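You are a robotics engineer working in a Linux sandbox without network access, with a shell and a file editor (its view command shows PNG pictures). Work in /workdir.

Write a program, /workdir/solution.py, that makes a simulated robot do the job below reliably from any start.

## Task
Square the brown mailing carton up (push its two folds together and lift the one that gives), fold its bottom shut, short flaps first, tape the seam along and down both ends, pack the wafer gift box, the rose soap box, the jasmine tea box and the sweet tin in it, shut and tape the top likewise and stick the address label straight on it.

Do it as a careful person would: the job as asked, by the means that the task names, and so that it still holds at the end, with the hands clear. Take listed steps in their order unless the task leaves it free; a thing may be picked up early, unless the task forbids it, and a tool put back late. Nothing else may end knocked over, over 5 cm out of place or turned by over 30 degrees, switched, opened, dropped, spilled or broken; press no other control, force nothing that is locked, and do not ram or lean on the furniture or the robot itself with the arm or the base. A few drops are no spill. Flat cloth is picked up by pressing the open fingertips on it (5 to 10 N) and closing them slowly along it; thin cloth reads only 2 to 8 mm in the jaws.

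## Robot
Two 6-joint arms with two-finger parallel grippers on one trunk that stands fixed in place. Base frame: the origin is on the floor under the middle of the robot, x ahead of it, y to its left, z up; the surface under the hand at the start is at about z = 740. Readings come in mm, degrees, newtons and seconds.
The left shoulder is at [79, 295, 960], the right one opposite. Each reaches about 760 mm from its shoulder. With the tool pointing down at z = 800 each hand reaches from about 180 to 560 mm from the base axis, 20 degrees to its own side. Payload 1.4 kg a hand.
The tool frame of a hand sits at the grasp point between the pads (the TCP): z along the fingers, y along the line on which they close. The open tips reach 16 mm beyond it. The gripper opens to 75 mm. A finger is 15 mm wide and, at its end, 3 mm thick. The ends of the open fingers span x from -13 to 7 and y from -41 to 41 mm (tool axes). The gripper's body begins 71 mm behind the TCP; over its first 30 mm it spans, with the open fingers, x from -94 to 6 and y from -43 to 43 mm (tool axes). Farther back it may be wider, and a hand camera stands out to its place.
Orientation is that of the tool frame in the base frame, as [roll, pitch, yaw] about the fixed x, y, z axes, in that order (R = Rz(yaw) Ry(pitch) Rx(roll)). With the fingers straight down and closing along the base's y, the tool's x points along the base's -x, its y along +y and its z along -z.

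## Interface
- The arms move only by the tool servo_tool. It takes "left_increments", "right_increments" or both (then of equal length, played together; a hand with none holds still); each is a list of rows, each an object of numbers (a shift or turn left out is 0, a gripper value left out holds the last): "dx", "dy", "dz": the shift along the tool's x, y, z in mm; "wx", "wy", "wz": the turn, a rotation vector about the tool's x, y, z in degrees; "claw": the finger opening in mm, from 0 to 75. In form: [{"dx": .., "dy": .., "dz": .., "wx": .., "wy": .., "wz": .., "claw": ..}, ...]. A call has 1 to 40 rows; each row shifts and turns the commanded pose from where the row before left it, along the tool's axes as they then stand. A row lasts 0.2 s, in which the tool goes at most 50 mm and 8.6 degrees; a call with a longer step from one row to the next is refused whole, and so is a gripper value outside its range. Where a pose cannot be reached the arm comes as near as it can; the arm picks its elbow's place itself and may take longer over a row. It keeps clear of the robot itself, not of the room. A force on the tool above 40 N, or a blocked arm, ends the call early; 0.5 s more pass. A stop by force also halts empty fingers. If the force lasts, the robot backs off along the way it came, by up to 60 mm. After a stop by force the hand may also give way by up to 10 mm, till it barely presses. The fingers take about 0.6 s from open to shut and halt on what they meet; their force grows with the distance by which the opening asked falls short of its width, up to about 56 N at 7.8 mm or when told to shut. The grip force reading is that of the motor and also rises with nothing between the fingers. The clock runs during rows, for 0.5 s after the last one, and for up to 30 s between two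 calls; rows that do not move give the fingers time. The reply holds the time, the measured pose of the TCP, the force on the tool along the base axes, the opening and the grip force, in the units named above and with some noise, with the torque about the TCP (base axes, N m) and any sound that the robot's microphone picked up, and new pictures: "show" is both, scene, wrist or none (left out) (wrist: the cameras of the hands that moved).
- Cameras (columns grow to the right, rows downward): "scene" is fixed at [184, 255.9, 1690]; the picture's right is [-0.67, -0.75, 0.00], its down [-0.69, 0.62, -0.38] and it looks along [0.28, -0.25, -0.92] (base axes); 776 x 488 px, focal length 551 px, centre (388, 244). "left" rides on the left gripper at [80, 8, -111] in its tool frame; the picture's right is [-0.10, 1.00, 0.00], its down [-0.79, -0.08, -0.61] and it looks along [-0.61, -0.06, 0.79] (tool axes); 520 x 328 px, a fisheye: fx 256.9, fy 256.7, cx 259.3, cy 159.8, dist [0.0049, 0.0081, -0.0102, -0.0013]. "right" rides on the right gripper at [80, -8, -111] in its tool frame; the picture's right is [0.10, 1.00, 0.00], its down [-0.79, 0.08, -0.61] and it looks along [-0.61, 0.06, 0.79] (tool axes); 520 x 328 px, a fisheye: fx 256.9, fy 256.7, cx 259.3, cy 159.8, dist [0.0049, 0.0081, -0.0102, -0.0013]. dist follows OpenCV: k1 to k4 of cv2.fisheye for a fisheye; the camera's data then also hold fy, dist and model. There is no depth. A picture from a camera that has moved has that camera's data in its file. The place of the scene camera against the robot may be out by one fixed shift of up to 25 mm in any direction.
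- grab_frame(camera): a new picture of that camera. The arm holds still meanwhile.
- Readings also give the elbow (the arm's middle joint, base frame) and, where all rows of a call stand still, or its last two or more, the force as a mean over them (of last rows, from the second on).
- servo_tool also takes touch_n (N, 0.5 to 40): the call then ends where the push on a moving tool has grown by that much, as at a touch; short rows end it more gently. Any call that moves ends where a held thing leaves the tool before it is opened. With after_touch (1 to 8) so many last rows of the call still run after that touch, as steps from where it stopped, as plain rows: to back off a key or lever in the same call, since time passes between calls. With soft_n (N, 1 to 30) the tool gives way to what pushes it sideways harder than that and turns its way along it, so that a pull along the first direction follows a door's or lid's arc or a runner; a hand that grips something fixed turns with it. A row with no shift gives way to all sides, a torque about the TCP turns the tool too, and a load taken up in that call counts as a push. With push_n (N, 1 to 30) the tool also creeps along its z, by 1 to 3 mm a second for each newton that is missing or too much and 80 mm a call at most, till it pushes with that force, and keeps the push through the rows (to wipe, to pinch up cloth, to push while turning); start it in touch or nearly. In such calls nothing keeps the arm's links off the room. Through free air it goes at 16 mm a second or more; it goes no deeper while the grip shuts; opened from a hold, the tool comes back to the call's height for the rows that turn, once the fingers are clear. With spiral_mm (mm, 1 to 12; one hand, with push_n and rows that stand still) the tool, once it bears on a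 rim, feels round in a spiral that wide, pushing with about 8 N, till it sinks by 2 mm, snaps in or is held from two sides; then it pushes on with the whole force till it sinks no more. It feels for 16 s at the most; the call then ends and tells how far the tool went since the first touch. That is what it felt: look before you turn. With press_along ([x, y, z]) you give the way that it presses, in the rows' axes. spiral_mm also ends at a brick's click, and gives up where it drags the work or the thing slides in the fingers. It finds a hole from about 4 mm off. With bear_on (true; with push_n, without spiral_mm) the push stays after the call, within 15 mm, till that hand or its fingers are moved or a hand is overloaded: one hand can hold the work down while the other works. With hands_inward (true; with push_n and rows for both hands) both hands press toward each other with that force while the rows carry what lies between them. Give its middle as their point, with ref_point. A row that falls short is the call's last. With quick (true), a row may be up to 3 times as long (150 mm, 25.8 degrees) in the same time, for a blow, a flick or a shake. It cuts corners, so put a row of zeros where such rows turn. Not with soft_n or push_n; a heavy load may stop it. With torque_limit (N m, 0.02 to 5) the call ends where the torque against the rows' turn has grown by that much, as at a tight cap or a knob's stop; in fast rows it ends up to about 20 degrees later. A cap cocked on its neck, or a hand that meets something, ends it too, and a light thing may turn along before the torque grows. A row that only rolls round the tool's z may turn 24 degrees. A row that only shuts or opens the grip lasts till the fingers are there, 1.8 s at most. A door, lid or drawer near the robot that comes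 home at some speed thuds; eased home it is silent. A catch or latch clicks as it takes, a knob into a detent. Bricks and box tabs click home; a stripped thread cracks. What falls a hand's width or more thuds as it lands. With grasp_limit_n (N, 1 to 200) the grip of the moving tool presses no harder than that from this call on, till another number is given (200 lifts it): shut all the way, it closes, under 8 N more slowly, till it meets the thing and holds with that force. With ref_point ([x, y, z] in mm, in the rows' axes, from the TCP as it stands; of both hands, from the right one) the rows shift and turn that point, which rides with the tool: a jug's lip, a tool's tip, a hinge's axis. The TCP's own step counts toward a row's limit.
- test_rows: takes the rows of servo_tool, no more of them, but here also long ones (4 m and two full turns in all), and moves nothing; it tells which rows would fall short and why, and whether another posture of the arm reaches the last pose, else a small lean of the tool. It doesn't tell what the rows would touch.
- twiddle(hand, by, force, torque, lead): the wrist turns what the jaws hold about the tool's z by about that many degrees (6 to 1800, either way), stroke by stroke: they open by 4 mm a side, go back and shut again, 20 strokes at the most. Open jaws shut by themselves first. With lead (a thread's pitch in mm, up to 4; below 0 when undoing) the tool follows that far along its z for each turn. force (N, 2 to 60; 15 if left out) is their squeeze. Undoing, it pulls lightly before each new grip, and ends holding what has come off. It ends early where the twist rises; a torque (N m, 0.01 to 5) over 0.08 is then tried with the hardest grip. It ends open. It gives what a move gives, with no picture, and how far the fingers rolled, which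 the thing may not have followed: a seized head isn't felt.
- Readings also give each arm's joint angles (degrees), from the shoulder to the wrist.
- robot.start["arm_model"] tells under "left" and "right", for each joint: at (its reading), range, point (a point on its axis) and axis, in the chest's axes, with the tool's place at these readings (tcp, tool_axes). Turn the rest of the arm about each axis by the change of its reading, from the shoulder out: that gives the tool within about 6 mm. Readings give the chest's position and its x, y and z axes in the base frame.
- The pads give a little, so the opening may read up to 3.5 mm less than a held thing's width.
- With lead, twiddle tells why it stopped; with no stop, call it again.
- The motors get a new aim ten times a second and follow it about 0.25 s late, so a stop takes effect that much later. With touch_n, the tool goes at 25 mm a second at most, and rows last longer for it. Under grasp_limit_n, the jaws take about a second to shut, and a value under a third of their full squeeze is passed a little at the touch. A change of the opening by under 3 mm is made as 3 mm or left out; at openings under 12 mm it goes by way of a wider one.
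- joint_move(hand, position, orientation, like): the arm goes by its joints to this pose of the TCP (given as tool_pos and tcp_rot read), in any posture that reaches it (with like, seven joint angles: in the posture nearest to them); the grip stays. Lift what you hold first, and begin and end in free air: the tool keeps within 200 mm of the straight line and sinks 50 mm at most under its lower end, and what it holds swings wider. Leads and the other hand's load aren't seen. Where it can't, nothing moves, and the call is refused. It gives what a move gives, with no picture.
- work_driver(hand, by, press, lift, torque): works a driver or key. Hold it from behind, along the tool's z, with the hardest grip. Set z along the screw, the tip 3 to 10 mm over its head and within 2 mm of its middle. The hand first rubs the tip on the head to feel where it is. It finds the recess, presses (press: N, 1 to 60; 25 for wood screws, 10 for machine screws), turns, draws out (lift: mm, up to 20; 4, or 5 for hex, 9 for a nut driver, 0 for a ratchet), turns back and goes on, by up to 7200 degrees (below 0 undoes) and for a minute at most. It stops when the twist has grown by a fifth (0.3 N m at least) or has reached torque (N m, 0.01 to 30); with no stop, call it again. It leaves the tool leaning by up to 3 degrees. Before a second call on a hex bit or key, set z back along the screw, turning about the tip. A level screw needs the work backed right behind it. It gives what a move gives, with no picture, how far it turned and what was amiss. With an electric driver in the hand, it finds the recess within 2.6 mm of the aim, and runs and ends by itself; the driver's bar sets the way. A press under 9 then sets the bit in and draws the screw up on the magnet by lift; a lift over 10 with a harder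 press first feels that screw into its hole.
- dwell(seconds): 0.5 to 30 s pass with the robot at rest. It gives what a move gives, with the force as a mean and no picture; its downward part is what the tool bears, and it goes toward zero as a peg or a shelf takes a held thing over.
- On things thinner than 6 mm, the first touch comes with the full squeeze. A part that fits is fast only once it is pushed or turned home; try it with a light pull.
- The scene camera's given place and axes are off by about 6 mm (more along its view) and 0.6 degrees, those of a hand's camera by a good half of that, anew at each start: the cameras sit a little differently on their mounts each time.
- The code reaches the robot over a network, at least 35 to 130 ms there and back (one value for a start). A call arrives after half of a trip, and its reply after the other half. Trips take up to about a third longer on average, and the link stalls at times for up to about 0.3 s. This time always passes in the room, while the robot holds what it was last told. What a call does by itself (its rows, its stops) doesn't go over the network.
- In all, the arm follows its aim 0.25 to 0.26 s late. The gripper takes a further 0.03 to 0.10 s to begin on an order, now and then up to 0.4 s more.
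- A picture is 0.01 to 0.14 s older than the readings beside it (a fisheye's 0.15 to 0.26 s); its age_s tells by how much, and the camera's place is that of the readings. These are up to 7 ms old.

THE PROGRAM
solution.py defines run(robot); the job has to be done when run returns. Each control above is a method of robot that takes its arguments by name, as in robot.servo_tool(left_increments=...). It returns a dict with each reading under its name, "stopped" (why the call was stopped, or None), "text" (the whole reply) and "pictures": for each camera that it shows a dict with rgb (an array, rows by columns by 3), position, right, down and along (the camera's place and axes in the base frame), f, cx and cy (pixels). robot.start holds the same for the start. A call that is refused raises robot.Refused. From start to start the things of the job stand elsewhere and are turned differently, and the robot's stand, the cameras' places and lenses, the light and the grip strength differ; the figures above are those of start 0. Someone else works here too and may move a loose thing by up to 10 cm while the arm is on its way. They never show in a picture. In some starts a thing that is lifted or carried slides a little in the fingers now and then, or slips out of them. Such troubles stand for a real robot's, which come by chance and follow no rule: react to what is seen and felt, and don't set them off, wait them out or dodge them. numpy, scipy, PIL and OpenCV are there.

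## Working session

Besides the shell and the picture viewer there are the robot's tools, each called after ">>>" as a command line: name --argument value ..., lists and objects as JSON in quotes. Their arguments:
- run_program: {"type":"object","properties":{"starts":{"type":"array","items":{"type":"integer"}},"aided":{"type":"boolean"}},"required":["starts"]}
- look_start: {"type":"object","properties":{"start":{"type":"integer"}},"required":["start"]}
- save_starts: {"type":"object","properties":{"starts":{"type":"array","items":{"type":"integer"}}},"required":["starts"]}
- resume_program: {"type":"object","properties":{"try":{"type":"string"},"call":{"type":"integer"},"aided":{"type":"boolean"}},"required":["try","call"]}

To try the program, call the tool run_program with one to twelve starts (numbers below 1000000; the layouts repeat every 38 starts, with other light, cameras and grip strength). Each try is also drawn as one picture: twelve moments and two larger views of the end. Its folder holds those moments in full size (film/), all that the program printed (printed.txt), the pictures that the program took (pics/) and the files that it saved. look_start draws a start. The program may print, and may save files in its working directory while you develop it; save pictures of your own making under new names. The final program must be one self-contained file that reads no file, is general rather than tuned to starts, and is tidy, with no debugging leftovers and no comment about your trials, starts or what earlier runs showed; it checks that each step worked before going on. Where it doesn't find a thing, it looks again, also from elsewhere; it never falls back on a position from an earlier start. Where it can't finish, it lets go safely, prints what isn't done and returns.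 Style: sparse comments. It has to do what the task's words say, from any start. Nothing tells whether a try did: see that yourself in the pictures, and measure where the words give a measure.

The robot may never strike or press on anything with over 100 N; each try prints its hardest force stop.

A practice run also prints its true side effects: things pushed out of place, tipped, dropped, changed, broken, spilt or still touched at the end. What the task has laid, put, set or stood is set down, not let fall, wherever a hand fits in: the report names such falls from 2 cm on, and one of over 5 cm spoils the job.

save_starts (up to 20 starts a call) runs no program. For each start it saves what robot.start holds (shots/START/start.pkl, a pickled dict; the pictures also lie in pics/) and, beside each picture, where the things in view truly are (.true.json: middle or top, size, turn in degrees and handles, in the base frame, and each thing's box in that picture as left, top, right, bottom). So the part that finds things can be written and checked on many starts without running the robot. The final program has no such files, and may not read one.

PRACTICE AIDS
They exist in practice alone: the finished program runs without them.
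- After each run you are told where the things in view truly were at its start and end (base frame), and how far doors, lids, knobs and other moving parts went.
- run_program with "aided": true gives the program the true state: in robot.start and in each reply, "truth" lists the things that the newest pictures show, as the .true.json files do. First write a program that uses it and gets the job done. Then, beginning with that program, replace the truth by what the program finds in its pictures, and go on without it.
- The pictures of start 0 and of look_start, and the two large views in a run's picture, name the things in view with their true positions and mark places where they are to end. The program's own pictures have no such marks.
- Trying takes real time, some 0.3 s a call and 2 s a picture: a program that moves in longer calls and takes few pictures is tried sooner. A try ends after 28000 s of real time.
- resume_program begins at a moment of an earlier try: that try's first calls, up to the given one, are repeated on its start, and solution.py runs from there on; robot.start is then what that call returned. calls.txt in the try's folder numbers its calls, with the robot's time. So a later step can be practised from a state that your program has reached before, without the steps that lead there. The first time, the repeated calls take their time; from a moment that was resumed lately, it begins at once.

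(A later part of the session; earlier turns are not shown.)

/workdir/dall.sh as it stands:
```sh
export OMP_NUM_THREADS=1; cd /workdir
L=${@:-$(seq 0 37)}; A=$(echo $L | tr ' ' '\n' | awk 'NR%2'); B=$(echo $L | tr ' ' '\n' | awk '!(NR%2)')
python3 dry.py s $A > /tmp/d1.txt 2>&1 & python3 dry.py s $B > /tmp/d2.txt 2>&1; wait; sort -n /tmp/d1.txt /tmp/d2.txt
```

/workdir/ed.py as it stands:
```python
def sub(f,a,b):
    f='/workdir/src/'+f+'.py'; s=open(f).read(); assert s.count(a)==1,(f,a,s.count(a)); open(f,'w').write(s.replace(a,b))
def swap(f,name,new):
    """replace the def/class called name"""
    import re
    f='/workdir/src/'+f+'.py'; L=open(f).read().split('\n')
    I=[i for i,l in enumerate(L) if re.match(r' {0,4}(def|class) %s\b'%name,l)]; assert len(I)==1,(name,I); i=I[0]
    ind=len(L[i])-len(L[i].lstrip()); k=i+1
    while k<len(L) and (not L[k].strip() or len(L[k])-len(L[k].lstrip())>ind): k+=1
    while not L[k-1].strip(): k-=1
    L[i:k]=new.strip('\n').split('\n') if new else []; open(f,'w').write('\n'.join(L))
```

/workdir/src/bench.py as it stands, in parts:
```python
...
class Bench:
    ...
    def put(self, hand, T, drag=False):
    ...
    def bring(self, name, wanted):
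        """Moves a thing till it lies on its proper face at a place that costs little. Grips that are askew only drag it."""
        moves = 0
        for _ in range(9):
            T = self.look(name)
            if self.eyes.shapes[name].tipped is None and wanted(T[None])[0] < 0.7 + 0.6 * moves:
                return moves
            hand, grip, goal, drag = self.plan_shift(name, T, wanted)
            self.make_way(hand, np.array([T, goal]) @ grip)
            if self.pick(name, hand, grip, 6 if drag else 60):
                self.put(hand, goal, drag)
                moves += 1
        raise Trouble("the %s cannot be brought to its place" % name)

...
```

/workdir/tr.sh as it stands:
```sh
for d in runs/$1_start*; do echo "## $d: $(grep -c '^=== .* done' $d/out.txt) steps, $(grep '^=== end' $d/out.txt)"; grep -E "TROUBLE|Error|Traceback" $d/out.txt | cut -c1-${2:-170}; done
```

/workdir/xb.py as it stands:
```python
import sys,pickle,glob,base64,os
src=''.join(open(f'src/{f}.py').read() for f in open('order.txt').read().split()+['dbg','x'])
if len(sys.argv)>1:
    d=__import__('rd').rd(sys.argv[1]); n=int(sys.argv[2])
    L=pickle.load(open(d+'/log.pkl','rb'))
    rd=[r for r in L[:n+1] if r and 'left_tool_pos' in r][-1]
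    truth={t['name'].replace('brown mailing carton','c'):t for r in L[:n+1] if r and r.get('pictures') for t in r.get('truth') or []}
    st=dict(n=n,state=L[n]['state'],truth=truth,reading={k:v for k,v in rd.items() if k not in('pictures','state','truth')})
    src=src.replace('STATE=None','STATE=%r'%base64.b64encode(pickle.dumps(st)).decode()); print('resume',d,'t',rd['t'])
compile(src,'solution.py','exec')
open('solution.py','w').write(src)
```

```bash
cd /workdir && cat > /tmp/e.py <<'E'
from ed import *
sub('bench',"""                self.put(hand, goal, drag)
                moves += 1
""","""                self.failed += [(hand, T @ grip)] * drag
                self.put(hand, goal, drag)
                moves += 1
""")
E
python3 - < /tmp/e.py; python3 xb.py; FAST=1 sh dall.sh 12 15 | cut -c1-200; cp -r src /tmp/src_074
```

```text
12 spot [450. -90.] steps 16 |  shift jasmine tea box left drag cost 10.5 [675 2] -38 -> [695 105] -5 |
15 spot [440. -40.] steps 16 |  shift rose soap box left drag cost 6.1 [696 52] 82 -> [695 70] 142 z  |
```

>>> run_program --starts '[3,20,24,0,5,6,17,18,19,21]' --aided true

```text
start 3: the program ran to its end; ended at 1169 s after 687 calls; force stops 1, the hardest at 40 N; side effects: none; picture: runs/074_start3/film.png
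truly, at the start (base frame, mm): brown mailing carton middle [300.0, -162.0, 742.0], turned -137.0 degrees; wafer gift box middle [483.0, 93.0, 757.0], turned -33.0 degrees; brown mailing carton inside top [270.0, -129.0, 818.0], turned -137.0 degrees; rose soap box middle [651.0, -125.0, 755.0], turned -125.0 degrees; jasmine tea box middle [475.0, -54.0, 759.0], turned 59.0 degrees; sweet tin middle [542.0, -131.0, 757.0], turned 173.0 degrees; address label middle [289.0, 137.0, 815.0], turned -119.0 degrees; brown mailing carton left top flap middle [380.0, -204.0, 748.0], turned to 0.0 degrees (shut 90.0, open 0.0); brown mailing carton front top flap middle [360.0, -227.0, 742.0], turned to 0.0 degrees (shut 90.0, open 0.0); brown mailing carton left wall middle [322.0, -141.0, 748.0], turned to 2.0 degrees (shut 90.0, open 0.0); brown mailing carton back top flap middle [250.0, -329.0, 751.0], turned to 0.0 degrees (shut 90.0, open 0.0); brown mailing carton back wall middle [190.0, -263.0, 751.0], turned to 178.0 degrees (shut 90.0, open 0.0); brown mailing carton left bottom flap middle [265.0, -79.0, 748.0], turned to 0.0 degrees (shut 90.0, open 0.0); brown mailing carton front bottom flap middle [240.0, -96.0, 742.0], turned to 0.0 degrees (shut 90.0, open 0.0); brown mailing carton back bottom flap middle [129.0, -198.0, 751.0], turned to 0.0 degrees (shut 90.0, open 0.0); carton leaflet middle [569.0, -411.0, 873.0], turned -116.0 degrees
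truly, at the end (base frame, mm): brown mailing carton middle [365.0, -148.0, 792.0], turned -115.0 degrees; wafer gift box middle [241.0, -147.0, 764.0], turned 65.0 degrees; rose soap box middle [303.0, -55.0, 762.0], turned -121.0 degrees; jasmine tea box middle [359.0, -80.0, 766.0], turned 66.0 degrees; address label middle [289.0, 137.0, 815.0], turned -119.0 degrees; brown mailing carton right top flap middle [264.0, -180.0, 844.0], turned to 82.5 degrees (shut 90.0, open 0.0); brown mailing carton left top flap middle [324.0, -55.0, 845.0], turned to 81.2 degrees (shut 90.0, open 0.0); brown mailing carton left wall middle [339.0, -20.0, 792.0], turned to 88.5 degrees (shut 90.0, open 0.0); brown mailing carton right wall middle [249.0, -214.0, 792.0], turned to 88.5 degrees (shut 90.0, open 0.0); label feeder middle [312.0, 125.0, 777.0], turned -119.0 degrees; red tape gun middle [301.0, -336.0, 769.0], turned 145.0 degrees; brown mailing carton back top flap middle [220.0, -85.0, 881.0], turned to -6.5 degrees (shut 90.0, open 0.0); brown mailing carton front top flap middle [378.0, -154.0, 879.0], turned to -21.8 degrees (shut 90.0, open 0.0); brown mailing carton back wall middle [224.0, -87.0, 792.0], turned to 91.5 degrees (shut 90.0, open 0.0); carton leaflet middle [569.0, -411.0, 873.0], turned -116.0 degrees
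truly, parts that move: brown mailing carton left top flap turns from 90 (shut) to 0 (open) degrees: 0 at the start, 0 to 134.4 on the way, 81.2 at the end; brown mailing carton front top flap turns from 90 (shut) to 0 (open) degrees: 0 at the start, -41.1 to 8.7 on the way, -21.8 at the end; brown mailing carton left wall turns from 90 (shut) to 0 (open) degrees: 2 at the start, 2 to 135 on the way, 88.5 at the end; brown mailing carton back top flap turns from 90 (shut) to 0 (open) degrees: 0 at the start, -19.8 to 1.5 on the way, -6.5 at the end; brown mailing carton back wall turns from 90 (shut) to 0 (open) degrees: 178 at the start, 45 to 178 on the way, 91.5 at the end; brown mailing carton left bottom flap turns from 90 (shut) to 0 (open) degrees: 0 at the start, 0 to 144.1 on the way, 89.9 at the end; brown mailing carton front bottom flap turns from 90 (shut) to 0 (open) degrees: 0 at the start, -0.7 to 90.6 on the way, 90 at the end; brown mailing carton back bottom flap turns from 90 (shut) to 0 (open) degrees: 0 at the start, -17.6 to 90.3 on the way, 90.2 at the end

start 20: the program ran to its end; ended at 752 s after 467 calls; force stops 0; side effects: none; picture: runs/074_start20/film.png
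truly, at the start (base frame, mm): brown mailing carton middle [344.0, -204.0, 742.0], turned -118.0 degrees; wafer gift box middle [519.0, -77.0, 757.0], turned -130.0 degrees; brown mailing carton inside top [305.0, -183.0, 818.0], turned -118.0 degrees; rose soap box middle [691.0, -105.0, 755.0], turned -166.0 degrees; jasmine tea box middle [529.0, -284.0, 759.0], turned -142.0 degrees; sweet tin middle [565.0, -192.0, 757.0], turned -130.0 degrees; address label middle [423.0, 86.0, 815.0], turned -153.0 degrees; brown mailing carton back wall middle [273.0, -336.0, 751.0], turned to 178.0 degrees (shut 90.0, open 0.0); brown mailing carton back bottom flap middle [195.0, -294.0, 751.0], turned to 0.0 degrees (shut 90.0, open 0.0); brown mailing carton left wall middle [358.0, -178.0, 748.0], turned to 2.0 degrees (shut 90.0, open 0.0); brown mailing carton back top flap middle [352.0, -378.0, 751.0], turned to 0.0 degrees (shut 90.0, open 0.0); brown mailing carton front bottom flap middle [266.0, -162.0, 742.0], turned to 0.0 degrees (shut 90.0, open 0.0); brown mailing carton left bottom flap middle [283.0, -137.0, 748.0], turned to 0.0 degrees (shut 90.0, open 0.0); brown mailing carton front top flap middle [422.0, -246.0, 742.0], turned to 0.0 degrees (shut 90.0, open 0.0); brown mailing carton left top flap middle [433.0, -218.0, 748.0], turned to 0.0 degrees (shut 90.0, open 0.0); red tape gun middle [209.0, -505.0, 769.0], turned -23.0 degrees
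truly, at the end (base frame, mm): brown mailing carton middle [360.0, -239.0, 792.0], turned -152.0 degrees; wafer gift box middle [265.0, -171.0, 764.0], turned 29.0 degrees; brown mailing carton inside top [323.0, -172.0, 748.0], turned -152.0 degrees; rose soap box middle [362.0, -119.0, 762.0], turned -154.0 degrees; jasmine tea box middle [529.0, -284.0, 759.0], turned -142.0 degrees; sweet tin middle [565.0, -192.0, 757.0], turned -130.0 degrees; address label middle [423.0, 86.0, 815.0], turned -153.0 degrees; brown mailing carton left top flap middle [414.0, -122.0, 877.0], turned to 1.2 degrees (shut 90.0, open 0.0); brown mailing carton right top flap middle [227.0, -224.0, 877.0], turned to 0.2 degrees (shut 90.0, open 0.0); brown mailing carton left wall middle [415.0, -122.0, 792.0], turned to 88.0 degrees (shut 90.0, open 0.0); brown mailing carton back top flap middle [281.0, -105.0, 881.0], turned to -2.9 degrees (shut 90.0, open 0.0); brown mailing carton front top flap middle [359.0, -239.0, 881.0], turned to 1.2 degrees (shut 90.0, open 0.0); brown mailing carton right wall middle [227.0, -224.0, 792.0], turned to 88.0 degrees (shut 90.0, open 0.0); label feeder middle [435.0, 63.0, 777.0], turned -153.0 degrees; brown mailing carton back wall middle [282.0, -107.0, 792.0], turned to 92.0 degrees (shut 90.0, open 0.0); brown mailing carton left bottom flap middle [382.0, -141.0, 746.0], turned to 89.9 degrees (shut 90.0, open 0.0)
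truly, parts that move: brown mailing carton back wall turns from 90 (shut) to 0 (open) degrees: 178 at the start, 45 to 178 on the way, 92 at the end; brown mailing carton back bottom flap turns from 90 (shut) to 0 (open) degrees: 0 at the start, -18.8 to 90.3 on the way, 90.2 at the end; brown mailing carton left wall turns from 90 (shut) to 0 (open) degrees: 2 at the start, 2 to 135 on the way, 88 at the end; brown mailing carton back top flap turns from 90 (shut) to 0 (open) degrees: 0 at the start, -17.3 to 2.5 on the way, -2.9 at the end; brown mailing carton front bottom flap turns from 90 (shut) to 0 (open) degrees: 0 at the start, -1.8 to 90.4 on the way, 90.2 at the end; brown mailing carton left bottom flap turns from 90 (shut) to 0 (open) degrees: 0 at the start, -0.1 to 143.3 on the way, 89.9 at the end; brown mailing carton front top flap turns from 90 (shut) to 0 (open) degrees: 0 at the start, 0 to 8.7 on the way, 1.2 at the end; brown mailing carton left top flap turns from 90 (shut) to 0 (open) degrees: 0 at the start, 0 to 5.7 on the way, 1.2 at the end

start 24: the program ran to its end; ended at 1131 s after 643 calls; force stops 0; side effects: none; picture: runs/074_start24/film.png
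truly, at the start (base frame, mm): brown mailing carton middle [431.0, -58.0, 742.0], turned -80.0 degrees; wafer gift box middle [622.0, 361.0, 757.0], turned 139.0 degrees; brown mailing carton inside top [387.0, -66.0, 818.0], turned -80.0 degrees; rose soap box middle [607.0, -6.0, 755.0], turned -51.0 degrees; jasmine tea box middle [347.0, 155.0, 759.0], turned 176.0 degrees; sweet tin middle [642.0, -119.0, 757.0], turned -24.0 degrees; address label middle [283.0, 281.0, 815.0], turned -88.0 degrees; brown mailing carton left bottom flap middle [342.0, -43.0, 748.0], turned to 0.0 degrees (shut 90.0, open 0.0); brown mailing carton front bottom flap middle [343.0, -73.0, 742.0], turned to 0.0 degrees (shut 90.0, open 0.0); label feeder middle [309.0, 282.0, 777.0], turned -88.0 degrees; brown mailing carton back bottom flap middle [369.0, -221.0, 751.0], turned to 0.0 degrees (shut 90.0, open 0.0); brown mailing carton left wall middle [426.0, -28.0, 748.0], turned to 2.0 degrees (shut 90.0, open 0.0); brown mailing carton back wall middle [457.0, -206.0, 751.0], turned to 178.0 degrees (shut 90.0, open 0.0); brown mailing carton left top flap middle [509.0, -14.0, 748.0], turned to 0.0 degrees (shut 90.0, open 0.0); brown mailing carton front top flap middle [518.0, -42.0, 742.0], turned to 0.0 degrees (shut 90.0, open 0.0); brown mailing carton back top flap middle [544.0, -190.0, 751.0], turned to 0.0 degrees (shut 90.0, open 0.0)
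truly, at the end (base frame, mm): brown mailing carton middle [338.0, -78.0, 792.0], turned 115.0 degrees; address label middle [392.0, -48.0, 845.0], turned -152.0 degrees; label feeder middle [309.0, 282.0, 777.0], turned -88.0 degrees; red tape gun middle [408.0, -382.0, 769.0], turned 18.0 degrees; brown mailing carton left top flap middle [436.0, -106.0, 839.0], turned to 90.0 degrees (shut 90.0, open 0.0); brown mailing carton left wall middle [453.0, -141.0, 792.0], turned to 88.9 degrees (shut 90.0, open 0.0); brown mailing carton front top flap middle [373.0, -62.0, 843.0], turned to 90.3 degrees (shut 90.0, open 0.0); brown mailing carton right wall middle [362.0, 52.0, 792.0], turned to 88.9 degrees (shut 90.0, open 0.0); brown mailing carton back top flap middle [442.0, -26.0, 843.0], turned to 90.2 degrees (shut 90.0, open 0.0); brown mailing carton right top flap middle [378.0, 18.0, 839.0], turned to 90.0 degrees (shut 90.0, open 0.0)
truly, parts that move: brown mailing carton left bottom flap turns from 90 (shut) to 0 (open) degrees: 0 at the start, -0.2 to 144.2 on the way, 89.7 at the end; brown mailing carton front bottom flap turns from 90 (shut) to 0 (open) degrees: 0 at the start, 0 to 90.3 on the way, 90 at the end; brown mailing carton back bottom flap turns from 90 (shut) to 0 (open) degrees: 0 at the start, -19 to 90.3 on the way, 90 at the end; brown mailing carton left wall turns from 90 (shut) to 0 (open) degrees: 2 at the start, 2 to 135 on the way, 88.9 at the end; brown mailing carton back wall turns from 90 (shut) to 0 (open) degrees: 178 at the start, 45 to 178 on the way, 91.1 at the end; brown mailing carton left top flap turns from 90 (shut) to 0 (open) degrees: 0 at the start, -1 to 113.9 on the way, 90 at the end; brown mailing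 carton front top flap turns from 90 (shut) to 0 (open) degrees: 0 at the start, 0 to 90.3 on the way, 90.3 at the end; brown mailing carton back top flap turns from 90 (shut) to 0 (open) degrees: 0 at the start, -18.6 to 90.3 on the way, 90.2 at the end

start 0: the program ran to its end; ended at 1142 s after 655 calls; force stops 1, the hardest at 40 N; side effects: none; picture: runs/074_start0/film.png
truly, at the start (base frame, mm): wafer gift box middle [612.0, 263.0, 757.0], turned 159.0 degrees; brown mailing carton inside top [342.0, 15.0, 818.0], turned -107.0 degrees; rose soap box middle [601.0, -78.0, 755.0], turned -165.0 degrees; jasmine tea box middle [581.0, 135.0, 759.0], turned 31.0 degrees; sweet tin middle [616.0, 22.0, 757.0], turned 54.0 degrees; address label middle [376.0, 350.0, 815.0], turned -86.0 degrees; brown mailing carton back wall middle [340.0, -141.0, 751.0], turned to 178.0 degrees (shut 90.0, open 0.0); brown mailing carton back bottom flap middle [255.0, -115.0, 751.0], turned to 0.0 degrees (shut 90.0, open 0.0); label feeder middle [402.0, 352.0, 777.0], turned -86.0 degrees; brown mailing carton back top flap middle [425.0, -167.0, 751.0], turned to 0.0 degrees (shut 90.0, open 0.0); brown mailing carton front bottom flap middle [300.0, 28.0, 742.0], turned to 0.0 degrees (shut 90.0, open 0.0); brown mailing carton left wall middle [394.0, 31.0, 748.0], turned to 2.0 degrees (shut 90.0, open 0.0); brown mailing carton left bottom flap middle [312.0, 56.0, 748.0], turned to 0.0 degrees (shut 90.0, open 0.0); brown mailing carton front top flap middle [470.0, -24.0, 742.0], turned to 0.0 degrees (shut 90.0, open 0.0); brown mailing carton left top flap middle [475.0, 6.0, 748.0], turned to 0.0 degrees (shut 90.0, open 0.0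); red tape gun middle [500.0, -383.0, 769.0], turned 11.0 degrees
truly, at the end (base frame, mm): brown mailing carton middle [341.0, -90.0, 792.0], turned 117.0 degrees; address label middle [394.0, -61.0, 845.0], turned -150.0 degrees; label feeder middle [402.0, 352.0, 777.0], turned -86.0 degrees; red tape gun middle [510.0, -392.0, 769.0], turned 9.0 degrees; brown mailing carton left top flap middle [440.0, -116.0, 839.0], turned to 90.0 degrees (shut 90.0, open 0.0); brown mailing carton left wall middle [457.0, -150.0, 792.0], turned to 88.9 degrees (shut 90.0, open 0.0); brown mailing carton front top flap middle [375.0, -73.0, 843.0], turned to 90.3 degrees (shut 90.0, open 0.0); brown mailing carton right wall middle [362.0, 41.0, 792.0], turned to 88.9 degrees (shut 90.0, open 0.0); brown mailing carton back top flap middle [443.0, -36.0, 843.0], turned to 90.2 degrees (shut 90.0, open 0.0); brown mailing carton right top flap middle [379.0, 7.0, 839.0], turned to 90.0 degrees (shut 90.0, open 0.0)
truly, parts that move: brown mailing carton back wall turns from 90 (shut) to 0 (open) degrees: 178 at the start, 45 to 178 on the way, 91.1 at the end; brown mailing carton back bottom flap turns from 90 (shut) to 0 (open) degrees: 0 at the start, -18.5 to 90.3 on the way, 90 at the end; brown mailing carton back top flap turns from 90 (shut) to 0 (open) degrees: 0 at the start, -17.8 to 90.3 on the way, 90.2 at the end; brown mailing carton front bottom flap turns from 90 (shut) to 0 (open) degrees: 0 at the start, 0 to 90.4 on the way, 90 at the end; brown mailing carton left wall turns from 90 (shut) to 0 (open) degrees: 2 at the start, 2 to 135 on the way, 88.9 at the end; brown mailing carton left bottom flap turns from 90 (shut) to 0 (open) degrees: 0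 at the start, -0.9 to 144 on the way, 89.8 at the end; brown mailing carton front top flap turns from 90 (shut) to 0 (open) degrees: 0 at the start, -0.3 to 90.3 on the way, 90.3 at the end; brown mailing carton left top flap turns from 90 (shut) to 0 (open) degrees: 0 at the start, -0.8 to 134.3 on the way, 90 at the end

start 5: the program ran to its end; ended at 1154 s after 670 calls; force stops 0; side effects: none; picture: runs/074_start5/film.png
truly, at the start (base frame, mm): brown mailing carton middle [435.0, 128.0, 742.0], turned -81.0 degrees; wafer gift box middle [289.0, 255.0, 757.0], turned -162.0 degrees; brown mailing carton inside top [391.0, 121.0, 818.0], turned -81.0 degrees; rose soap box middle [657.0, -80.0, 755.0], turned 24.0 degrees; jasmine tea box middle [636.0, 124.0, 759.0], turned -113.0 degrees; sweet tin middle [696.0, 37.0, 757.0], turned -152.0 degrees; address label middle [326.0, 369.0, 815.0], turned -81.0 degrees; label feeder middle [351.0, 373.0, 777.0], turned -81.0 degrees; brown mailing carton left bottom flap middle [346.0, 145.0, 748.0], turned to 0.0 degrees (shut 90.0, open 0.0); brown mailing carton left wall middle [430.0, 158.0, 748.0], turned to 2.0 degrees (shut 90.0, open 0.0); brown mailing carton front bottom flap middle [347.0, 114.0, 742.0], turned to 0.0 degrees (shut 90.0, open 0.0); brown mailing carton left top flap middle [514.0, 171.0, 748.0], turned to 0.0 degrees (shut 90.0, open 0.0); red tape gun middle [514.0, -275.0, 769.0], turned 19.0 degrees; brown mailing carton front top flap middle [523.0, 142.0, 742.0], turned to 0.0 degrees (shut 90.0, open 0.0); brown mailing carton back bottom flap middle [371.0, -34.0, 751.0], turned to 0.0 degrees (shut 90.0, open 0.0); brown mailing carton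 back wall middle [459.0, -20.0, 751.0], turned to 178.0 degrees (shut 90.0, open 0.0)
truly, at the end (base frame, mm): brown mailing carton middle [341.0, -81.0, 792.0], turned 116.0 degrees; address label middle [393.0, -54.0, 845.0], turned -152.0 degrees; label feeder middle [351.0, 373.0, 777.0], turned -81.0 degrees; red tape gun middle [513.0, -279.0, 769.0], turned 15.0 degrees; brown mailing carton left wall middle [456.0, -142.0, 792.0], turned to 88.8 degrees (shut 90.0, open 0.0); brown mailing carton left top flap middle [439.0, -108.0, 839.0], turned to 90.0 degrees (shut 90.0, open 0.0); brown mailing carton front top flap middle [375.0, -64.0, 843.0], turned to 90.3 degrees (shut 90.0, open 0.0); brown mailing carton right wall middle [362.0, 50.0, 792.0], turned to 88.8 degrees (shut 90.0, open 0.0); brown mailing carton back top flap middle [443.0, -27.0, 843.0], turned to 90.2 degrees (shut 90.0, open 0.0); brown mailing carton right top flap middle [379.0, 16.0, 839.0], turned to 90.0 degrees (shut 90.0, open 0.0)
truly, parts that move: brown mailing carton left bottom flap turns from 90 (shut) to 0 (open) degrees: 0 at the start, -0.2 to 144.7 on the way, 89.8 at the end; brown mailing carton left wall turns from 90 (shut) to 0 (open) degrees: 2 at the start, 2 to 135 on the way, 88.8 at the end; brown mailing carton front bottom flap turns from 90 (shut) to 0 (open) degrees: 0 at the start, 0 to 90.3 on the way, 90 at the end; brown mailing carton left top flap turns from 90 (shut) to 0 (open) degrees: 0 at the start, -0.1 to 134.3 on the way, 90 at the end; brown mailing carton front top flap turns from 90 (shut) to 0 (open) degrees: 0 at the start, 0 to 90.3 on the way, 90.3 at the end; brown mailing carton back bottom flap turns from 90 (shut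) to 0 (open) degrees: 0 at the start, -18.6 to 90.3 on the way, 90 at the end; brown mailing carton back wall turns from 90 (shut) to 0 (open) degrees: 178 at the start, 45 to 178 on the way, 91.2 at the end; brown mailing carton back top flap turns from 90 (shut) to 0 (open) degrees: 0 at the start, -19.1 to 90.3 on the way, 90.2 at the end

start 6: the program ran to its end; ended at 1285 s after 750 calls; force stops 0; side effects: none; picture: runs/074_start6/film.png
truly, at the start (base frame, mm): brown mailing carton middle [457.0, 31.0, 742.0], turned -99.0 degrees; wafer gift box middle [629.0, 241.0, 757.0], turned 99.0 degrees; brown mailing carton inside top [413.0, 38.0, 818.0], turned -99.0 degrees; rose soap box middle [648.0, -42.0, 755.0], turned 106.0 degrees; jasmine tea box middle [652.0, 75.0, 759.0], turned -7.0 degrees; sweet tin middle [621.0, -165.0, 757.0], turned -126.0 degrees; address label middle [407.0, 268.0, 815.0], turned -96.0 degrees; red tape gun middle [514.0, -357.0, 769.0], turned 20.0 degrees; label feeder middle [433.0, 266.0, 777.0], turned -96.0 degrees; brown mailing carton right bottom flap middle [344.0, -133.0, 744.0], turned to -0.0 degrees (shut 90.0, open 0.0); brown mailing carton right wall middle [428.0, -147.0, 744.0], turned to 2.0 degrees (shut 90.0, open 0.0); brown mailing carton back bottom flap middle [345.0, -103.0, 751.0], turned to 0.0 degrees (shut 90.0, open 0.0); brown mailing carton back wall middle [433.0, -117.0, 751.0], turned to 178.0 degrees (shut 90.0, open 0.0)
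truly, at the end (base frame, mm): brown mailing carton middle [343.0, -85.0, 792.0], turned 116.0 degrees; address label middle [391.0, -59.0, 845.0], turned -154.0 degrees; label feeder middle [433.0, 266.0, 777.0], turned -96.0 degrees; red tape gun middle [518.0, -350.0, 769.0], turned 16.0 degrees; brown mailing carton left top flap middle [441.0, -113.0, 839.0], turned to 90.0 degrees (shut 90.0, open 0.0); brown mailing carton left wall middle [458.0, -147.0, 792.0], turned to 88.8 degrees (shut 90.0, open 0.0); brown mailing carton front top flap middle [377.0, -68.0, 843.0], turned to 90.3 degrees (shut 90.0, open 0.0); brown mailing carton right wall middle [366.0, 46.0, 792.0], turned to 88.8 degrees (shut 90.0, open 0.0); brown mailing carton back top flap middle [446.0, -32.0, 843.0], turned to 90.2 degrees (shut 90.0, open 0.0); brown mailing carton right top flap middle [383.0, 12.0, 839.0], turned to 90.0 degrees (shut 90.0, open 0.0)
truly, parts that move: brown mailing carton right bottom flap turns from 90 (shut) to 0 (open) degrees: -0 at the start, -0.3 to 146.9 on the way, 89.8 at the end; brown mailing carton right wall turns from 90 (shut) to 0 (open) degrees: 2 at the start, 2 to 135 on the way, 88.8 at the end; brown mailing carton back bottom flap turns from 90 (shut) to 0 (open) degrees: 0 at the start, -19 to 90.3 on the way, 90.1 at the end; brown mailing carton back wall turns from 90 (shut) to 0 (open) degrees: 178 at the start, 45 to 178 on the way, 91.2 at the end; brown mailing carton left bottom flap turns from 90 (shut) to 0 (open) degrees: 0 at the start, -0.6 to 144.5 on the way, 89.7 at the end; brown mailing carton front bottom flap turns from 90 (shut) to 0 (open) degrees: 0 at the start, -0.3 to 90.3 on the way, 90 at the end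; brown mailing carton left wall turns from 90 (shut) to 0 (open) degrees: 2 at the start, 2 to 135 on the way, 88.8 at the end; brown mailing carton back top flap turns from 90 (shut) to 0 (open) degrees: 0 at the start, -18.5 to 90.3 on the way, 90.2 at the end

start 17: the program ran to its end; ended at 1131 s after 674 calls; force stops 0; side effects: none; picture: runs/074_start17/film.png
truly, at the start (base frame, mm): wafer gift box middle [664.0, 377.0, 757.0], turned 11.0 degrees; brown mailing carton inside top [424.0, 89.0, 818.0], turned -96.0 degrees; rose soap box middle [687.0, 110.0, 755.0], turned 113.0 degrees; jasmine tea box middle [692.0, 289.0, 759.0], turned 36.0 degrees; sweet tin middle [735.0, -140.0, 757.0], turned -115.0 degrees; address label middle [465.0, 312.0, 815.0], turned -69.0 degrees; brown mailing carton back bottom flap middle [366.0, -55.0, 751.0], turned to 0.0 degrees (shut 90.0, open 0.0); brown mailing carton front bottom flap middle [380.0, 94.0, 742.0], turned to 0.0 degrees (shut 90.0, open 0.0); brown mailing carton left bottom flap middle [387.0, 123.0, 748.0], turned to 0.0 degrees (shut 90.0, open 0.0); brown mailing carton back wall middle [454.0, -64.0, 751.0], turned to 178.0 degrees (shut 90.0, open 0.0); label feeder middle [489.0, 321.0, 777.0], turned -69.0 degrees; brown mailing carton left wall middle [472.0, 115.0, 748.0], turned to 2.0 degrees (shut 90.0, open 0.0); brown mailing carton back top flap middle [542.0, -73.0, 751.0], turned to 0.0 degrees (shut 90.0, open 0.0); brown mailing carton front top flap middle [557.0, 76.0, 742.0], turned to 0.0 degrees (shut 90.0, open 0.0); brown mailing carton left top flap middle [556.0, 107.0, 748.0], turned to 0.0 degrees (shut 90.0, open 0.0)
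truly, at the end (base frame, mm): brown mailing carton middle [376.0, -81.0, 792.0], turned 116.0 degrees; address label middle [425.0, -57.0, 845.0], turned -152.0 degrees; label feeder middle [489.0, 321.0, 777.0], turned -69.0 degrees; brown mailing carton left top flap middle [474.0, -107.0, 839.0], turned to 90.0 degrees (shut 90.0, open 0.0); brown mailing carton left wall middle [492.0, -141.0, 792.0], turned to 88.8 degrees (shut 90.0, open 0.0); brown mailing carton front top flap middle [411.0, -64.0, 843.0], turned to 90.3 degrees (shut 90.0, open 0.0); red tape gun middle [633.0, -328.0, 769.0], turned 10.0 degrees; brown mailing carton right wall middle [398.0, 51.0, 792.0], turned to 88.8 degrees (shut 90.0, open 0.0); brown mailing carton right top flap middle [415.0, 16.0, 839.0], turned to 90.0 degrees (shut 90.0, open 0.0); brown mailing carton back top flap middle [479.0, -27.0, 843.0], turned to 90.2 degrees (shut 90.0, open 0.0)
truly, parts that move: brown mailing carton back bottom flap turns from 90 (shut) to 0 (open) degrees: 0 at the start, -19.3 to 90.3 on the way, 90 at the end; brown mailing carton front bottom flap turns from 90 (shut) to 0 (open) degrees: 0 at the start, 0 to 90.3 on the way, 90 at the end; brown mailing carton left bottom flap turns from 90 (shut) to 0 (open) degrees: 0 at the start, 0 to 144.2 on the way, 89.7 at the end; brown mailing carton back wall turns from 90 (shut) to 0 (open) degrees: 178 at the start, 45 to 178 on the way, 91.2 at the end; brown mailing carton left wall turns from 90 (shut) to 0 (open) degrees: 2 at the start, 2 to 135 on the way, 88.8 at the end; brown mailing carton back top flap turns from 90 (shut) to 0 (open) degrees: 0 at the start, -18.6 to 90.3 on the way, 90.2 at the end; brown mailing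 carton front top flap turns from 90 (shut) to 0 (open) degrees: 0 at the start, 0 to 90.3 on the way, 90.3 at the end; brown mailing carton left top flap turns from 90 (shut) to 0 (open) degrees: 0 at the start, -0.7 to 134.3 on the way, 90 at the end

start 18: the program ran to its end; ended at 1235 s after 686 calls; force stops 0; side effects: none; picture: runs/074_start18/film.png
truly, at the start (base frame, mm): brown mailing carton middle [451.0, -43.0, 742.0], turned -88.0 degrees; wafer gift box middle [659.0, 250.0, 757.0], turned -124.0 degrees; brown mailing carton inside top [407.0, -44.0, 818.0], turned -88.0 degrees; rose soap box middle [683.0, -125.0, 755.0], turned 46.0 degrees; jasmine tea box middle [709.0, 78.0, 759.0], turned -91.0 degrees; sweet tin middle [655.0, -288.0, 757.0], turned 108.0 degrees; address label middle [442.0, 243.0, 815.0], turned -100.0 degrees; red tape gun middle [537.0, -476.0, 769.0], turned 2.0 degrees; label feeder middle [468.0, 239.0, 777.0], turned -100.0 degrees; brown mailing carton right bottom flap middle [371.0, -226.0, 744.0], turned to -0.0 degrees (shut 90.0, open 0.0); brown mailing carton back bottom flap middle [367.0, -196.0, 751.0], turned to 0.0 degrees (shut 90.0, open 0.0); brown mailing carton right wall middle [456.0, -223.0, 744.0], turned to 2.0 degrees (shut 90.0, open 0.0); brown mailing carton back wall middle [455.0, -193.0, 751.0], turned to 178.0 degrees (shut 90.0, open 0.0)
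truly, at the end (base frame, mm): brown mailing carton middle [374.0, -97.0, 792.0], turned 118.0 degrees; address label middle [420.0, -70.0, 845.0], turned -151.0 degrees; label feeder middle [468.0, 239.0, 777.0], turned -100.0 degrees; red tape gun middle [534.0, -478.0, 769.0], turned 1.0 degrees; brown mailing carton left top flap middle [472.0, -121.0, 839.0], turned to 90.0 degrees (shut 90.0, open 0.0); brown mailing carton left wall middle [491.0, -155.0, 792.0], turned to 89.0 degrees (shut 90.0, open 0.0); brown mailing carton front top flap middle [407.0, -79.0, 843.0], turned to 90.3 degrees (shut 90.0, open 0.0); brown mailing carton back top flap middle [475.0, -41.0, 843.0], turned to 90.2 degrees (shut 90.0, open 0.0); brown mailing carton right wall middle [392.0, 34.0, 792.0], turned to 89.0 degrees (shut 90.0, open 0.0)
truly, parts that move: brown mailing carton right bottom flap turns from 90 (shut) to 0 (open) degrees: -0 at the start, -0.2 to 146.2 on the way, 89.8 at the end; brown mailing carton back bottom flap turns from 90 (shut) to 0 (open) degrees: 0 at the start, -19.3 to 90.3 on the way, 90 at the end; brown mailing carton right wall turns from 90 (shut) to 0 (open) degrees: 2 at the start, 2 to 135 on the way, 89 at the end; brown mailing carton back wall turns from 90 (shut) to 0 (open) degrees: 178 at the start, 45 to 178 on the way, 91 at the end; brown mailing carton front bottom flap turns from 90 (shut) to 0 (open) degrees: 0 at the start, -0.7 to 90.3 on the way, 90 at the end; brown mailing carton left bottom flap turns from 90 (shut) to 0 (open) degrees: 0 at the start, 0 to 144.3 on the way, 89.8 at the end; brown mailing carton left wall turns from 90 (shut) to 0 (open) degrees: 2 at the start, 2 to 135 on the way, 89 at the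 end; brown mailing carton back top flap turns from 90 (shut) to 0 (open) degrees: 0 at the start, -18.3 to 90.3 on the way, 90.2 at the end

start 19: the program ran to its end; ended at 1636 s after 972 calls; force stops 0; side effects: none; picture: runs/074_start19/film.png
truly, at the start (base frame, mm): brown mailing carton middle [372.0, -20.0, 742.0], turned -78.0 degrees; wafer gift box middle [557.0, 242.0, 757.0], turned -109.0 degrees; brown mailing carton inside top [328.0, -29.0, 818.0], turned -78.0 degrees; rose soap box middle [641.0, -75.0, 755.0], turned 91.0 degrees; jasmine tea box middle [625.0, 68.0, 759.0], turned -172.0 degrees; sweet tin middle [599.0, -232.0, 757.0], turned 71.0 degrees; address label middle [388.0, 233.0, 815.0], turned -82.0 degrees; label feeder middle [414.0, 236.0, 777.0], turned -82.0 degrees; brown mailing carton back bottom flap middle [317.0, -185.0, 751.0], turned to 0.0 degrees (shut 90.0, open 0.0); brown mailing carton back wall middle [404.0, -166.0, 751.0], turned to 178.0 degrees (shut 90.0, open 0.0); brown mailing carton front bottom flap middle [285.0, -38.0, 742.0], turned to 0.0 degrees (shut 90.0, open 0.0); brown mailing carton left bottom flap middle [283.0, -8.0, 748.0], turned to 0.0 degrees (shut 90.0, open 0.0); brown mailing carton left wall middle [366.0, 10.0, 748.0], turned to 2.0 degrees (shut 90.0, open 0.0); brown mailing carton back top flap middle [490.0, -147.0, 751.0], turned to 0.0 degrees (shut 90.0, open 0.0); brown mailing carton left top flap middle [449.0, 28.0, 748.0], turned to 0.0 degrees (shut 90.0, open 0.0); brown mailing carton front top flap middle [459.0, -1.0, 742.0], turned to 0.0 degrees (shut 90.0, open 0.0)
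truly, at the end (base frame, mm): brown mailing carton middle [341.0, -88.0, 792.0], turned 117.0 degrees; address label middle [376.0, -65.0, 845.0], turned -157.0 degrees; label feeder middle [414.0, 236.0, 777.0], turned -82.0 degrees; red tape gun middle [518.0, -460.0, 769.0], turned 10.0 degrees; brown mailing carton left top flap middle [440.0, -114.0, 839.0], turned to 90.0 degrees (shut 90.0, open 0.0); brown mailing carton left wall middle [457.0, -148.0, 792.0], turned to 89.3 degrees (shut 90.0, open 0.0); brown mailing carton front top flap middle [375.0, -71.0, 843.0], turned to 90.3 degrees (shut 90.0, open 0.0); brown mailing carton right wall middle [360.0, 43.0, 792.0], turned to 89.3 degrees (shut 90.0, open 0.0); brown mailing carton front bottom flap middle [375.0, -71.0, 742.0], turned to 90.0 degrees (shut 90.0, open 0.0); brown mailing carton right top flap middle [378.0, 9.0, 839.0], turned to 90.0 degrees (shut 90.0, open 0.0); brown mailing carton back top flap middle [443.0, -34.0, 843.0], turned to 90.2 degrees (shut 90.0, open 0.0)
truly, parts that move: brown mailing carton back bottom flap turns from 90 (shut) to 0 (open) degrees: 0 at the start, -19.9 to 90.3 on the way, 90 at the end; brown mailing carton back wall turns from 90 (shut) to 0 (open) degrees: 178 at the start, 45 to 178 on the way, 90.7 at the end; brown mailing carton front bottom flap turns from 90 (shut) to 0 (open) degrees: 0 at the start, 0 to 90.3 on the way, 90 at the end; brown mailing carton left bottom flap turns from 90 (shut) to 0 (open) degrees: 0 at the start, 0 to 144.8 on the way, 89.7 at the end; brown mailing carton left wall turns from 90 (shut) to 0 (open) degrees: 2 at the start, 2 to 135 on the way, 89.3 at the end; brown mailing carton back top flap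 turns from 90 (shut) to 0 (open) degrees: 0 at the start, -17.1 to 90.4 on the way, 90.2 at the end; brown mailing carton left top flap turns from 90 (shut) to 0 (open) degrees: 0 at the start, -0.2 to 134.2 on the way, 90 at the end; brown mailing carton front top flap turns from 90 (shut) to 0 (open) degrees: 0 at the start, 0 to 90.4 on the way, 90.3 at the end

start 21: the program ran to its end; ended at 1243 s after 751 calls; force stops 0; side effects: none; picture: runs/074_start21/film.png
truly, at the start (base frame, mm): brown mailing carton middle [424.0, -84.0, 742.0], turned -105.0 degrees; wafer gift box middle [717.0, 167.0, 757.0], turned 140.0 degrees; brown mailing carton inside top [381.0, -73.0, 818.0], turned -105.0 degrees; rose soap box middle [582.0, 66.0, 755.0], turned -78.0 degrees; jasmine tea box middle [706.0, -41.0, 759.0], turned -23.0 degrees; sweet tin middle [567.0, -321.0, 757.0], turned -175.0 degrees; address label middle [422.0, 197.0, 815.0], turned -130.0 degrees; brown mailing carton back bottom flap middle [300.0, -207.0, 751.0], turned to 0.0 degrees (shut 90.0, open 0.0); brown mailing carton back wall middle [386.0, -229.0, 751.0], turned to 178.0 degrees (shut 90.0, open 0.0); brown mailing carton front bottom flap middle [338.0, -62.0, 742.0], turned to 0.0 degrees (shut 90.0, open 0.0); brown mailing carton left bottom flap middle [350.0, -34.0, 748.0], turned to 0.0 degrees (shut 90.0, open 0.0); brown mailing carton left wall middle [432.0, -55.0, 748.0], turned to 2.0 degrees (shut 90.0, open 0.0); brown mailing carton back top flap middle [472.0, -252.0, 751.0], turned to 0.0 degrees (shut 90.0, open 0.0); brown mailing carton front top flap middle [510.0, -107.0, 742.0], turned to 0.0 degrees (shut 90.0, open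 0.0); brown mailing carton left top flap middle [514.0, -76.0, 748.0], turned to 0.0 degrees (shut 90.0, open 0.0); red tape gun middle [399.0, -432.0, 769.0], turned -12.0 degrees
truly, at the end (base frame, mm): brown mailing carton middle [341.0, -108.0, 792.0], turned 116.0 degrees; address label middle [389.0, -81.0, 845.0], turned -153.0 degrees; red tape gun middle [396.0, -423.0, 769.0], turned -10.0 degrees; label feeder middle [442.0, 181.0, 777.0], turned -130.0 degrees; brown mailing carton left top flap middle [439.0, -135.0, 839.0], turned to 89.9 degrees (shut 90.0, open 0.0); brown mailing carton left wall middle [456.0, -169.0, 792.0], turned to 89.0 degrees (shut 90.0, open 0.0); brown mailing carton front top flap middle [375.0, -91.0, 843.0], turned to 90.2 degrees (shut 90.0, open 0.0); brown mailing carton back top flap middle [444.0, -55.0, 843.0], turned to 90.2 degrees (shut 90.0, open 0.0); brown mailing carton right wall middle [363.0, 23.0, 792.0], turned to 89.0 degrees (shut 90.0, open 0.0); brown mailing carton right top flap middle [380.0, -11.0, 839.0], turned to 89.9 degrees (shut 90.0, open 0.0)
truly, parts that move: brown mailing carton back bottom flap turns from 90 (shut) to 0 (open) degrees: 0 at the start, -19.5 to 90.3 on the way, 90 at the end; brown mailing carton back wall turns from 90 (shut) to 0 (open) degrees: 178 at the start, 45 to 178 on the way, 91 at the end; brown mailing carton front bottom flap turns from 90 (shut) to 0 (open) degrees: 0 at the start, 0 to 90.3 on the way, 90 at the end; brown mailing carton left bottom flap turns from 90 (shut) to 0 (open) degrees: 0 at the start, -0.3 to 143.3 on the way, 89.7 at the end; brown mailing carton left wall turns from 90 (shut) to 0 (open) degrees: 2 at the start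, 2 to 135 on the way, 89 at the end; brown mailing carton back top flap turns from 90 (shut) to 0 (open) degrees: 0 at the start, -16 to 90.3 on the way, 90.2 at the end; brown mailing carton front top flap turns from 90 (shut) to 0 (open) degrees: 0 at the start, 0 to 90.3 on the way, 90.2 at the end; brown mailing carton left top flap turns from 90 (shut) to 0 (open) degrees: 0 at the start, -0.7 to 134.3 on the way, 89.9 at the end
```

```bash
cd /workdir; sh tr.sh 074 170
```

```text
## runs/074_start0: 16 steps, === end at call 655
=== TROUBLE in change_sides: stopped in row 2 (right hand): the force on the tool passed its limit at 40 N (the readings are from after the stop); the commanded pose is n
## runs/074_start17: 16 steps, === end at call 674
## runs/074_start18: 16 steps, === end at call 686
## runs/074_start19: 16 steps, === end at call 972
=== TROUBLE in seal: the gun slipped out of the fingers [tack/take_gun/pick] at call 130
=== TROUBLE in pack: the sweet tin slipped out of the fingers [pick] at call 480
=== TROUBLE in seal: the tape did not take [tack] at call 601
=== TROUBLE in seal: the tape did not take [tack] at call 694
=== TROUBLE in seal: the long flaps are not down [fold_long] at call 731 (no readings)
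## runs/074_start20: 9 steps, === end at call 467
=== TROUBLE in square_up: the carton did not give [] at call 72
=== TROUBLE in change_sides: a pose was out of reach [turn/carry] at call 397
=== TROUBLE in change_sides: a pose was out of reach [turn/carry] at call 411
=== TROUBLE in change_sides: a pose was out of reach [turn/carry] at call 425
=== TROUBLE in change_sides: a pose was out of reach [turn/carry] at call 439
=== TROUBLE in change_sides: a pose was out of reach [turn/carry] at call 453
=== TROUBLE in change_sides: a pose was out of reach [turn/carry] at call 467
## runs/074_start21: 16 steps, === end at call 751
=== TROUBLE in pack: the jasmine tea box cannot be brought to its place [bring] at call 398 (no readings)
## runs/074_start24: 16 steps, === end at call 643
=== TROUBLE in seal: the gun slipped out of the fingers [bring/pick] at call 88
=== TROUBLE in pack: stopped in row 6 (right hand): the held thing left the tool; the commanded pose is now the measured one [] at call 305
=== TROUBLE in return_gun: the gun slipped out of the fingers [bring/pick] at call 617
## runs/074_start3: 12 steps, === end at call 687
=== TROUBLE in seal: stopped in row 4 (right hand): the force on the tool passed its limit at 40 N (the readings are from after the stop); the commanded pose is now the m
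=== TROUBLE in seal: the tape did not take [tack] at call 223
=== TROUBLE in seal: the roller did not get over the edge [tape] at call 580 (no readings)
=== TROUBLE in seal: the roller did not get over the edge [tape] at call 638 (no readings)
=== TROUBLE in seal: a pose was out of reach [turn/carry] at call 659
=== TROUBLE in seal: a pose was out of reach [turn/carry] at call 673
=== TROUBLE in seal: a pose was out of reach [turn/carry] at call 687
## runs/074_start5: 16 steps, === end at call 670
## runs/074_start6: 16 steps, === end at call 750
=== TROUBLE in pack: the wafer gift box slipped out of the fingers [pick] at call 286
```

```bash
cd /workdir && grep -n -B14 "TROUBLE in change" runs/074_start0/out.txt | grep -v "    T " | cut -c1-210; echo; grep -n -m1 -B12 "TROUBLE in change" runs/074_start20/out.txt | grep -v "    T " | cut -c1-260;  echo; grep -n -m1 -B12 "TROUBLE in seal: stopped" runs/074_start3/out.txt | grep -v "    T " | cut -c1-210; echo;  grep -n -m1 -B8 "TROUBLE in seal: a pose" runs/074_start3/out.txt | grep -v "    T " | cut -c1-260
```

```text
680-  TEXT ['taken']
682-   carton [(994, 0.89, 138, 0)] [409 -47] 115 [ 2 -3  0  1  0]
683-   chose turn the carton 5.5 (46.42903588975495 -64.29035889754948 -46.0 32.537677791974374 108.8 (15 25)) (3, 0.0s)
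684-#338 carry/travel l t 604.9 [506  62 944] e [-3  0  6] F [-5.3  0.8 -0.5] op 0.0
685-#339 carry/travel r t 606.9 [ 298 -147  948] e [-2  2  7] F [2.7 0.1 1.6] op 0.0
686-#340 turn/carry l t 608.4 [506  60 831] e [-4 -1  8] F [ 1.  -1.4  0.4] op 0.0
687-#340 turn/carry r t 608.4 [ 297 -147  836] e [-3  2 11] F [-0.7  0.6  1.7] op 0.0
688-#341 turn/carry l t 614.2 [338  47 830] e [-33  20 -27] F [-5.7  5.4 -1.9] op 0.0
689-#341 turn/carry r t 614.2 [ 457 -157  819] e [ 21 -24  -7] F [ 2.4 -4.5  0. ] op 0.0
690-#342 turn/carry l t 615.0 [332  51 827] e [  5 -25 -24] F [-0.3  1.1  0.8] op 0.0
691-#342 turn/carry r t 615.0 [ 460 -160  819] e [-23  23 -28] F [-0.9  0.2  1.2] op 0.0
692-  TEXT ['stopped in row 2 (right hand): the force on the tool passed its limit at 40 N (the readings are from after the stop); the commanded pose is now the measured one']
693:=== TROUBLE in change_sides: stopped in row 2 (right hand): the force on the tool passed its limit at 40 N (the readings are from after the stop); the commanded pose is now the measured one [turn/carry] at 

774-  TEXT ['taken']
776-  TEXT ['taken']
778-   carton [(815, 0.9, 131, 0)] [ 323 -173] 117 [ 2 -4  0  1  2]
779-   chose turn the carton 3.6 (22.218924075814492 -62.18924075814493 -40.0 22.709953780811247 108.8 (8 8)) (2, 0.0s)
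780-#395 carry/travel l t 657.7 [416 -50 946] e [1 2 7] F [-6.8  3.  -1. ] op 0.0
781-#396 carry/travel r t 659.6 [ 220 -289  940] e [-7  0 -1] F [ 1.7 -1.4  1.1] op 0.0
782-#397 turn/carry l t 660.4 [418 -52 925] e [  2   1 101] F [ 3.  -1.2  1. ] op 0.0
783-#397 turn/carry r t 660.4 [ 221 -289  937] e [ -5   1 111] F [ 0.1 -1.   0.6] op 0.0
784-  TEXT ["right hand out of reach, approached as far as the arm can: row 1 (row 1: the arm would meet the robot's body; short by 20.0 mm and 0.0 degrees)"]
785:=== TROUBLE in change_sides: a pose was out of reach [turn/carry] at call 397

265-#137 park/travel r t 264.7 [ 298 -421  978] e [-2 -1 -2] F [-0.3  0.1 -1. ] op 74.9
266-  TEXT ['taken']
268-  TEXT ['taken']
270-  TEXT ['taken']
272-   gun [(35, 0.8, 20, 0)] [  74 -504] -22 []
273-#141 pick/travel r t 271.1 [  28 -504  844] e [-2  5  4] F [ 1.  -1.8  0.2] op 74.9
274-#142 bring/pick r t 272.1 [  26 -503  818] e [-4  6  5] F [ 0.8 -1.   1.3] op 55.9
275-#143 pick/settle r t 273.4 [  22 -502  808] e [-8  7 37] F [0.3 0.4 1.2] op 55.9
276-  TEXT ["right hand out of reach, approached as far as the arm can: row 3 (row 3: the arm would meet the robot's body; short by 5.0 mm and 0.0 degrees)", 'stopped in row 4 (right hand): the force on the too
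277:=== TROUBLE in seal: stopped in row 4 (right hand): the force on the tool passed its limit at 40 N (the readings are from after the stop); the commanded pose is now the measured one [bring/pick/settle] at c

1306-   feeder [(141, 0.7, 62, 0)] [315 125] -29 []
1307-   carton [(627, 0.72, 112, 0)] [ 295 -112] -24 [  0 -22  80  -6  82]
1308-   chose turn the carton 7.6 (20.46339270720512 -24.633927072051193 -18.0 18.0 108.8 (8 8)) (2, 0.0s)
1309-#657 carry/travel l t 1128.3 [332  19 942] e [-2 -5  2] F [ 0.6 -1.   0.6] op 0.0
1310-#658 carry/travel r t 1129.9 [ 247 -248  946] e [-3 -1  5] F [-2.5  0.6  0.4] op 0.0
1311-#659 turn/carry l t 1131.0 [336  19 872] e [ 1 -5 47] F [-0.2 -0.7  1.1] op 0.0
1312-#659 turn/carry r t 1131.0 [ 246 -247  891] e [-4  0 65] F [-1.1 -0.4  1.1] op 0.0
1313-  TEXT ["right hand out of reach, approached as far as the arm can: row 3 (row 3: the arm would meet the robot's body; short by 12.0 mm and 0.0 degrees)"]
1314:=== TROUBLE in seal: a pose was out of reach [turn/carry] at call 659
```

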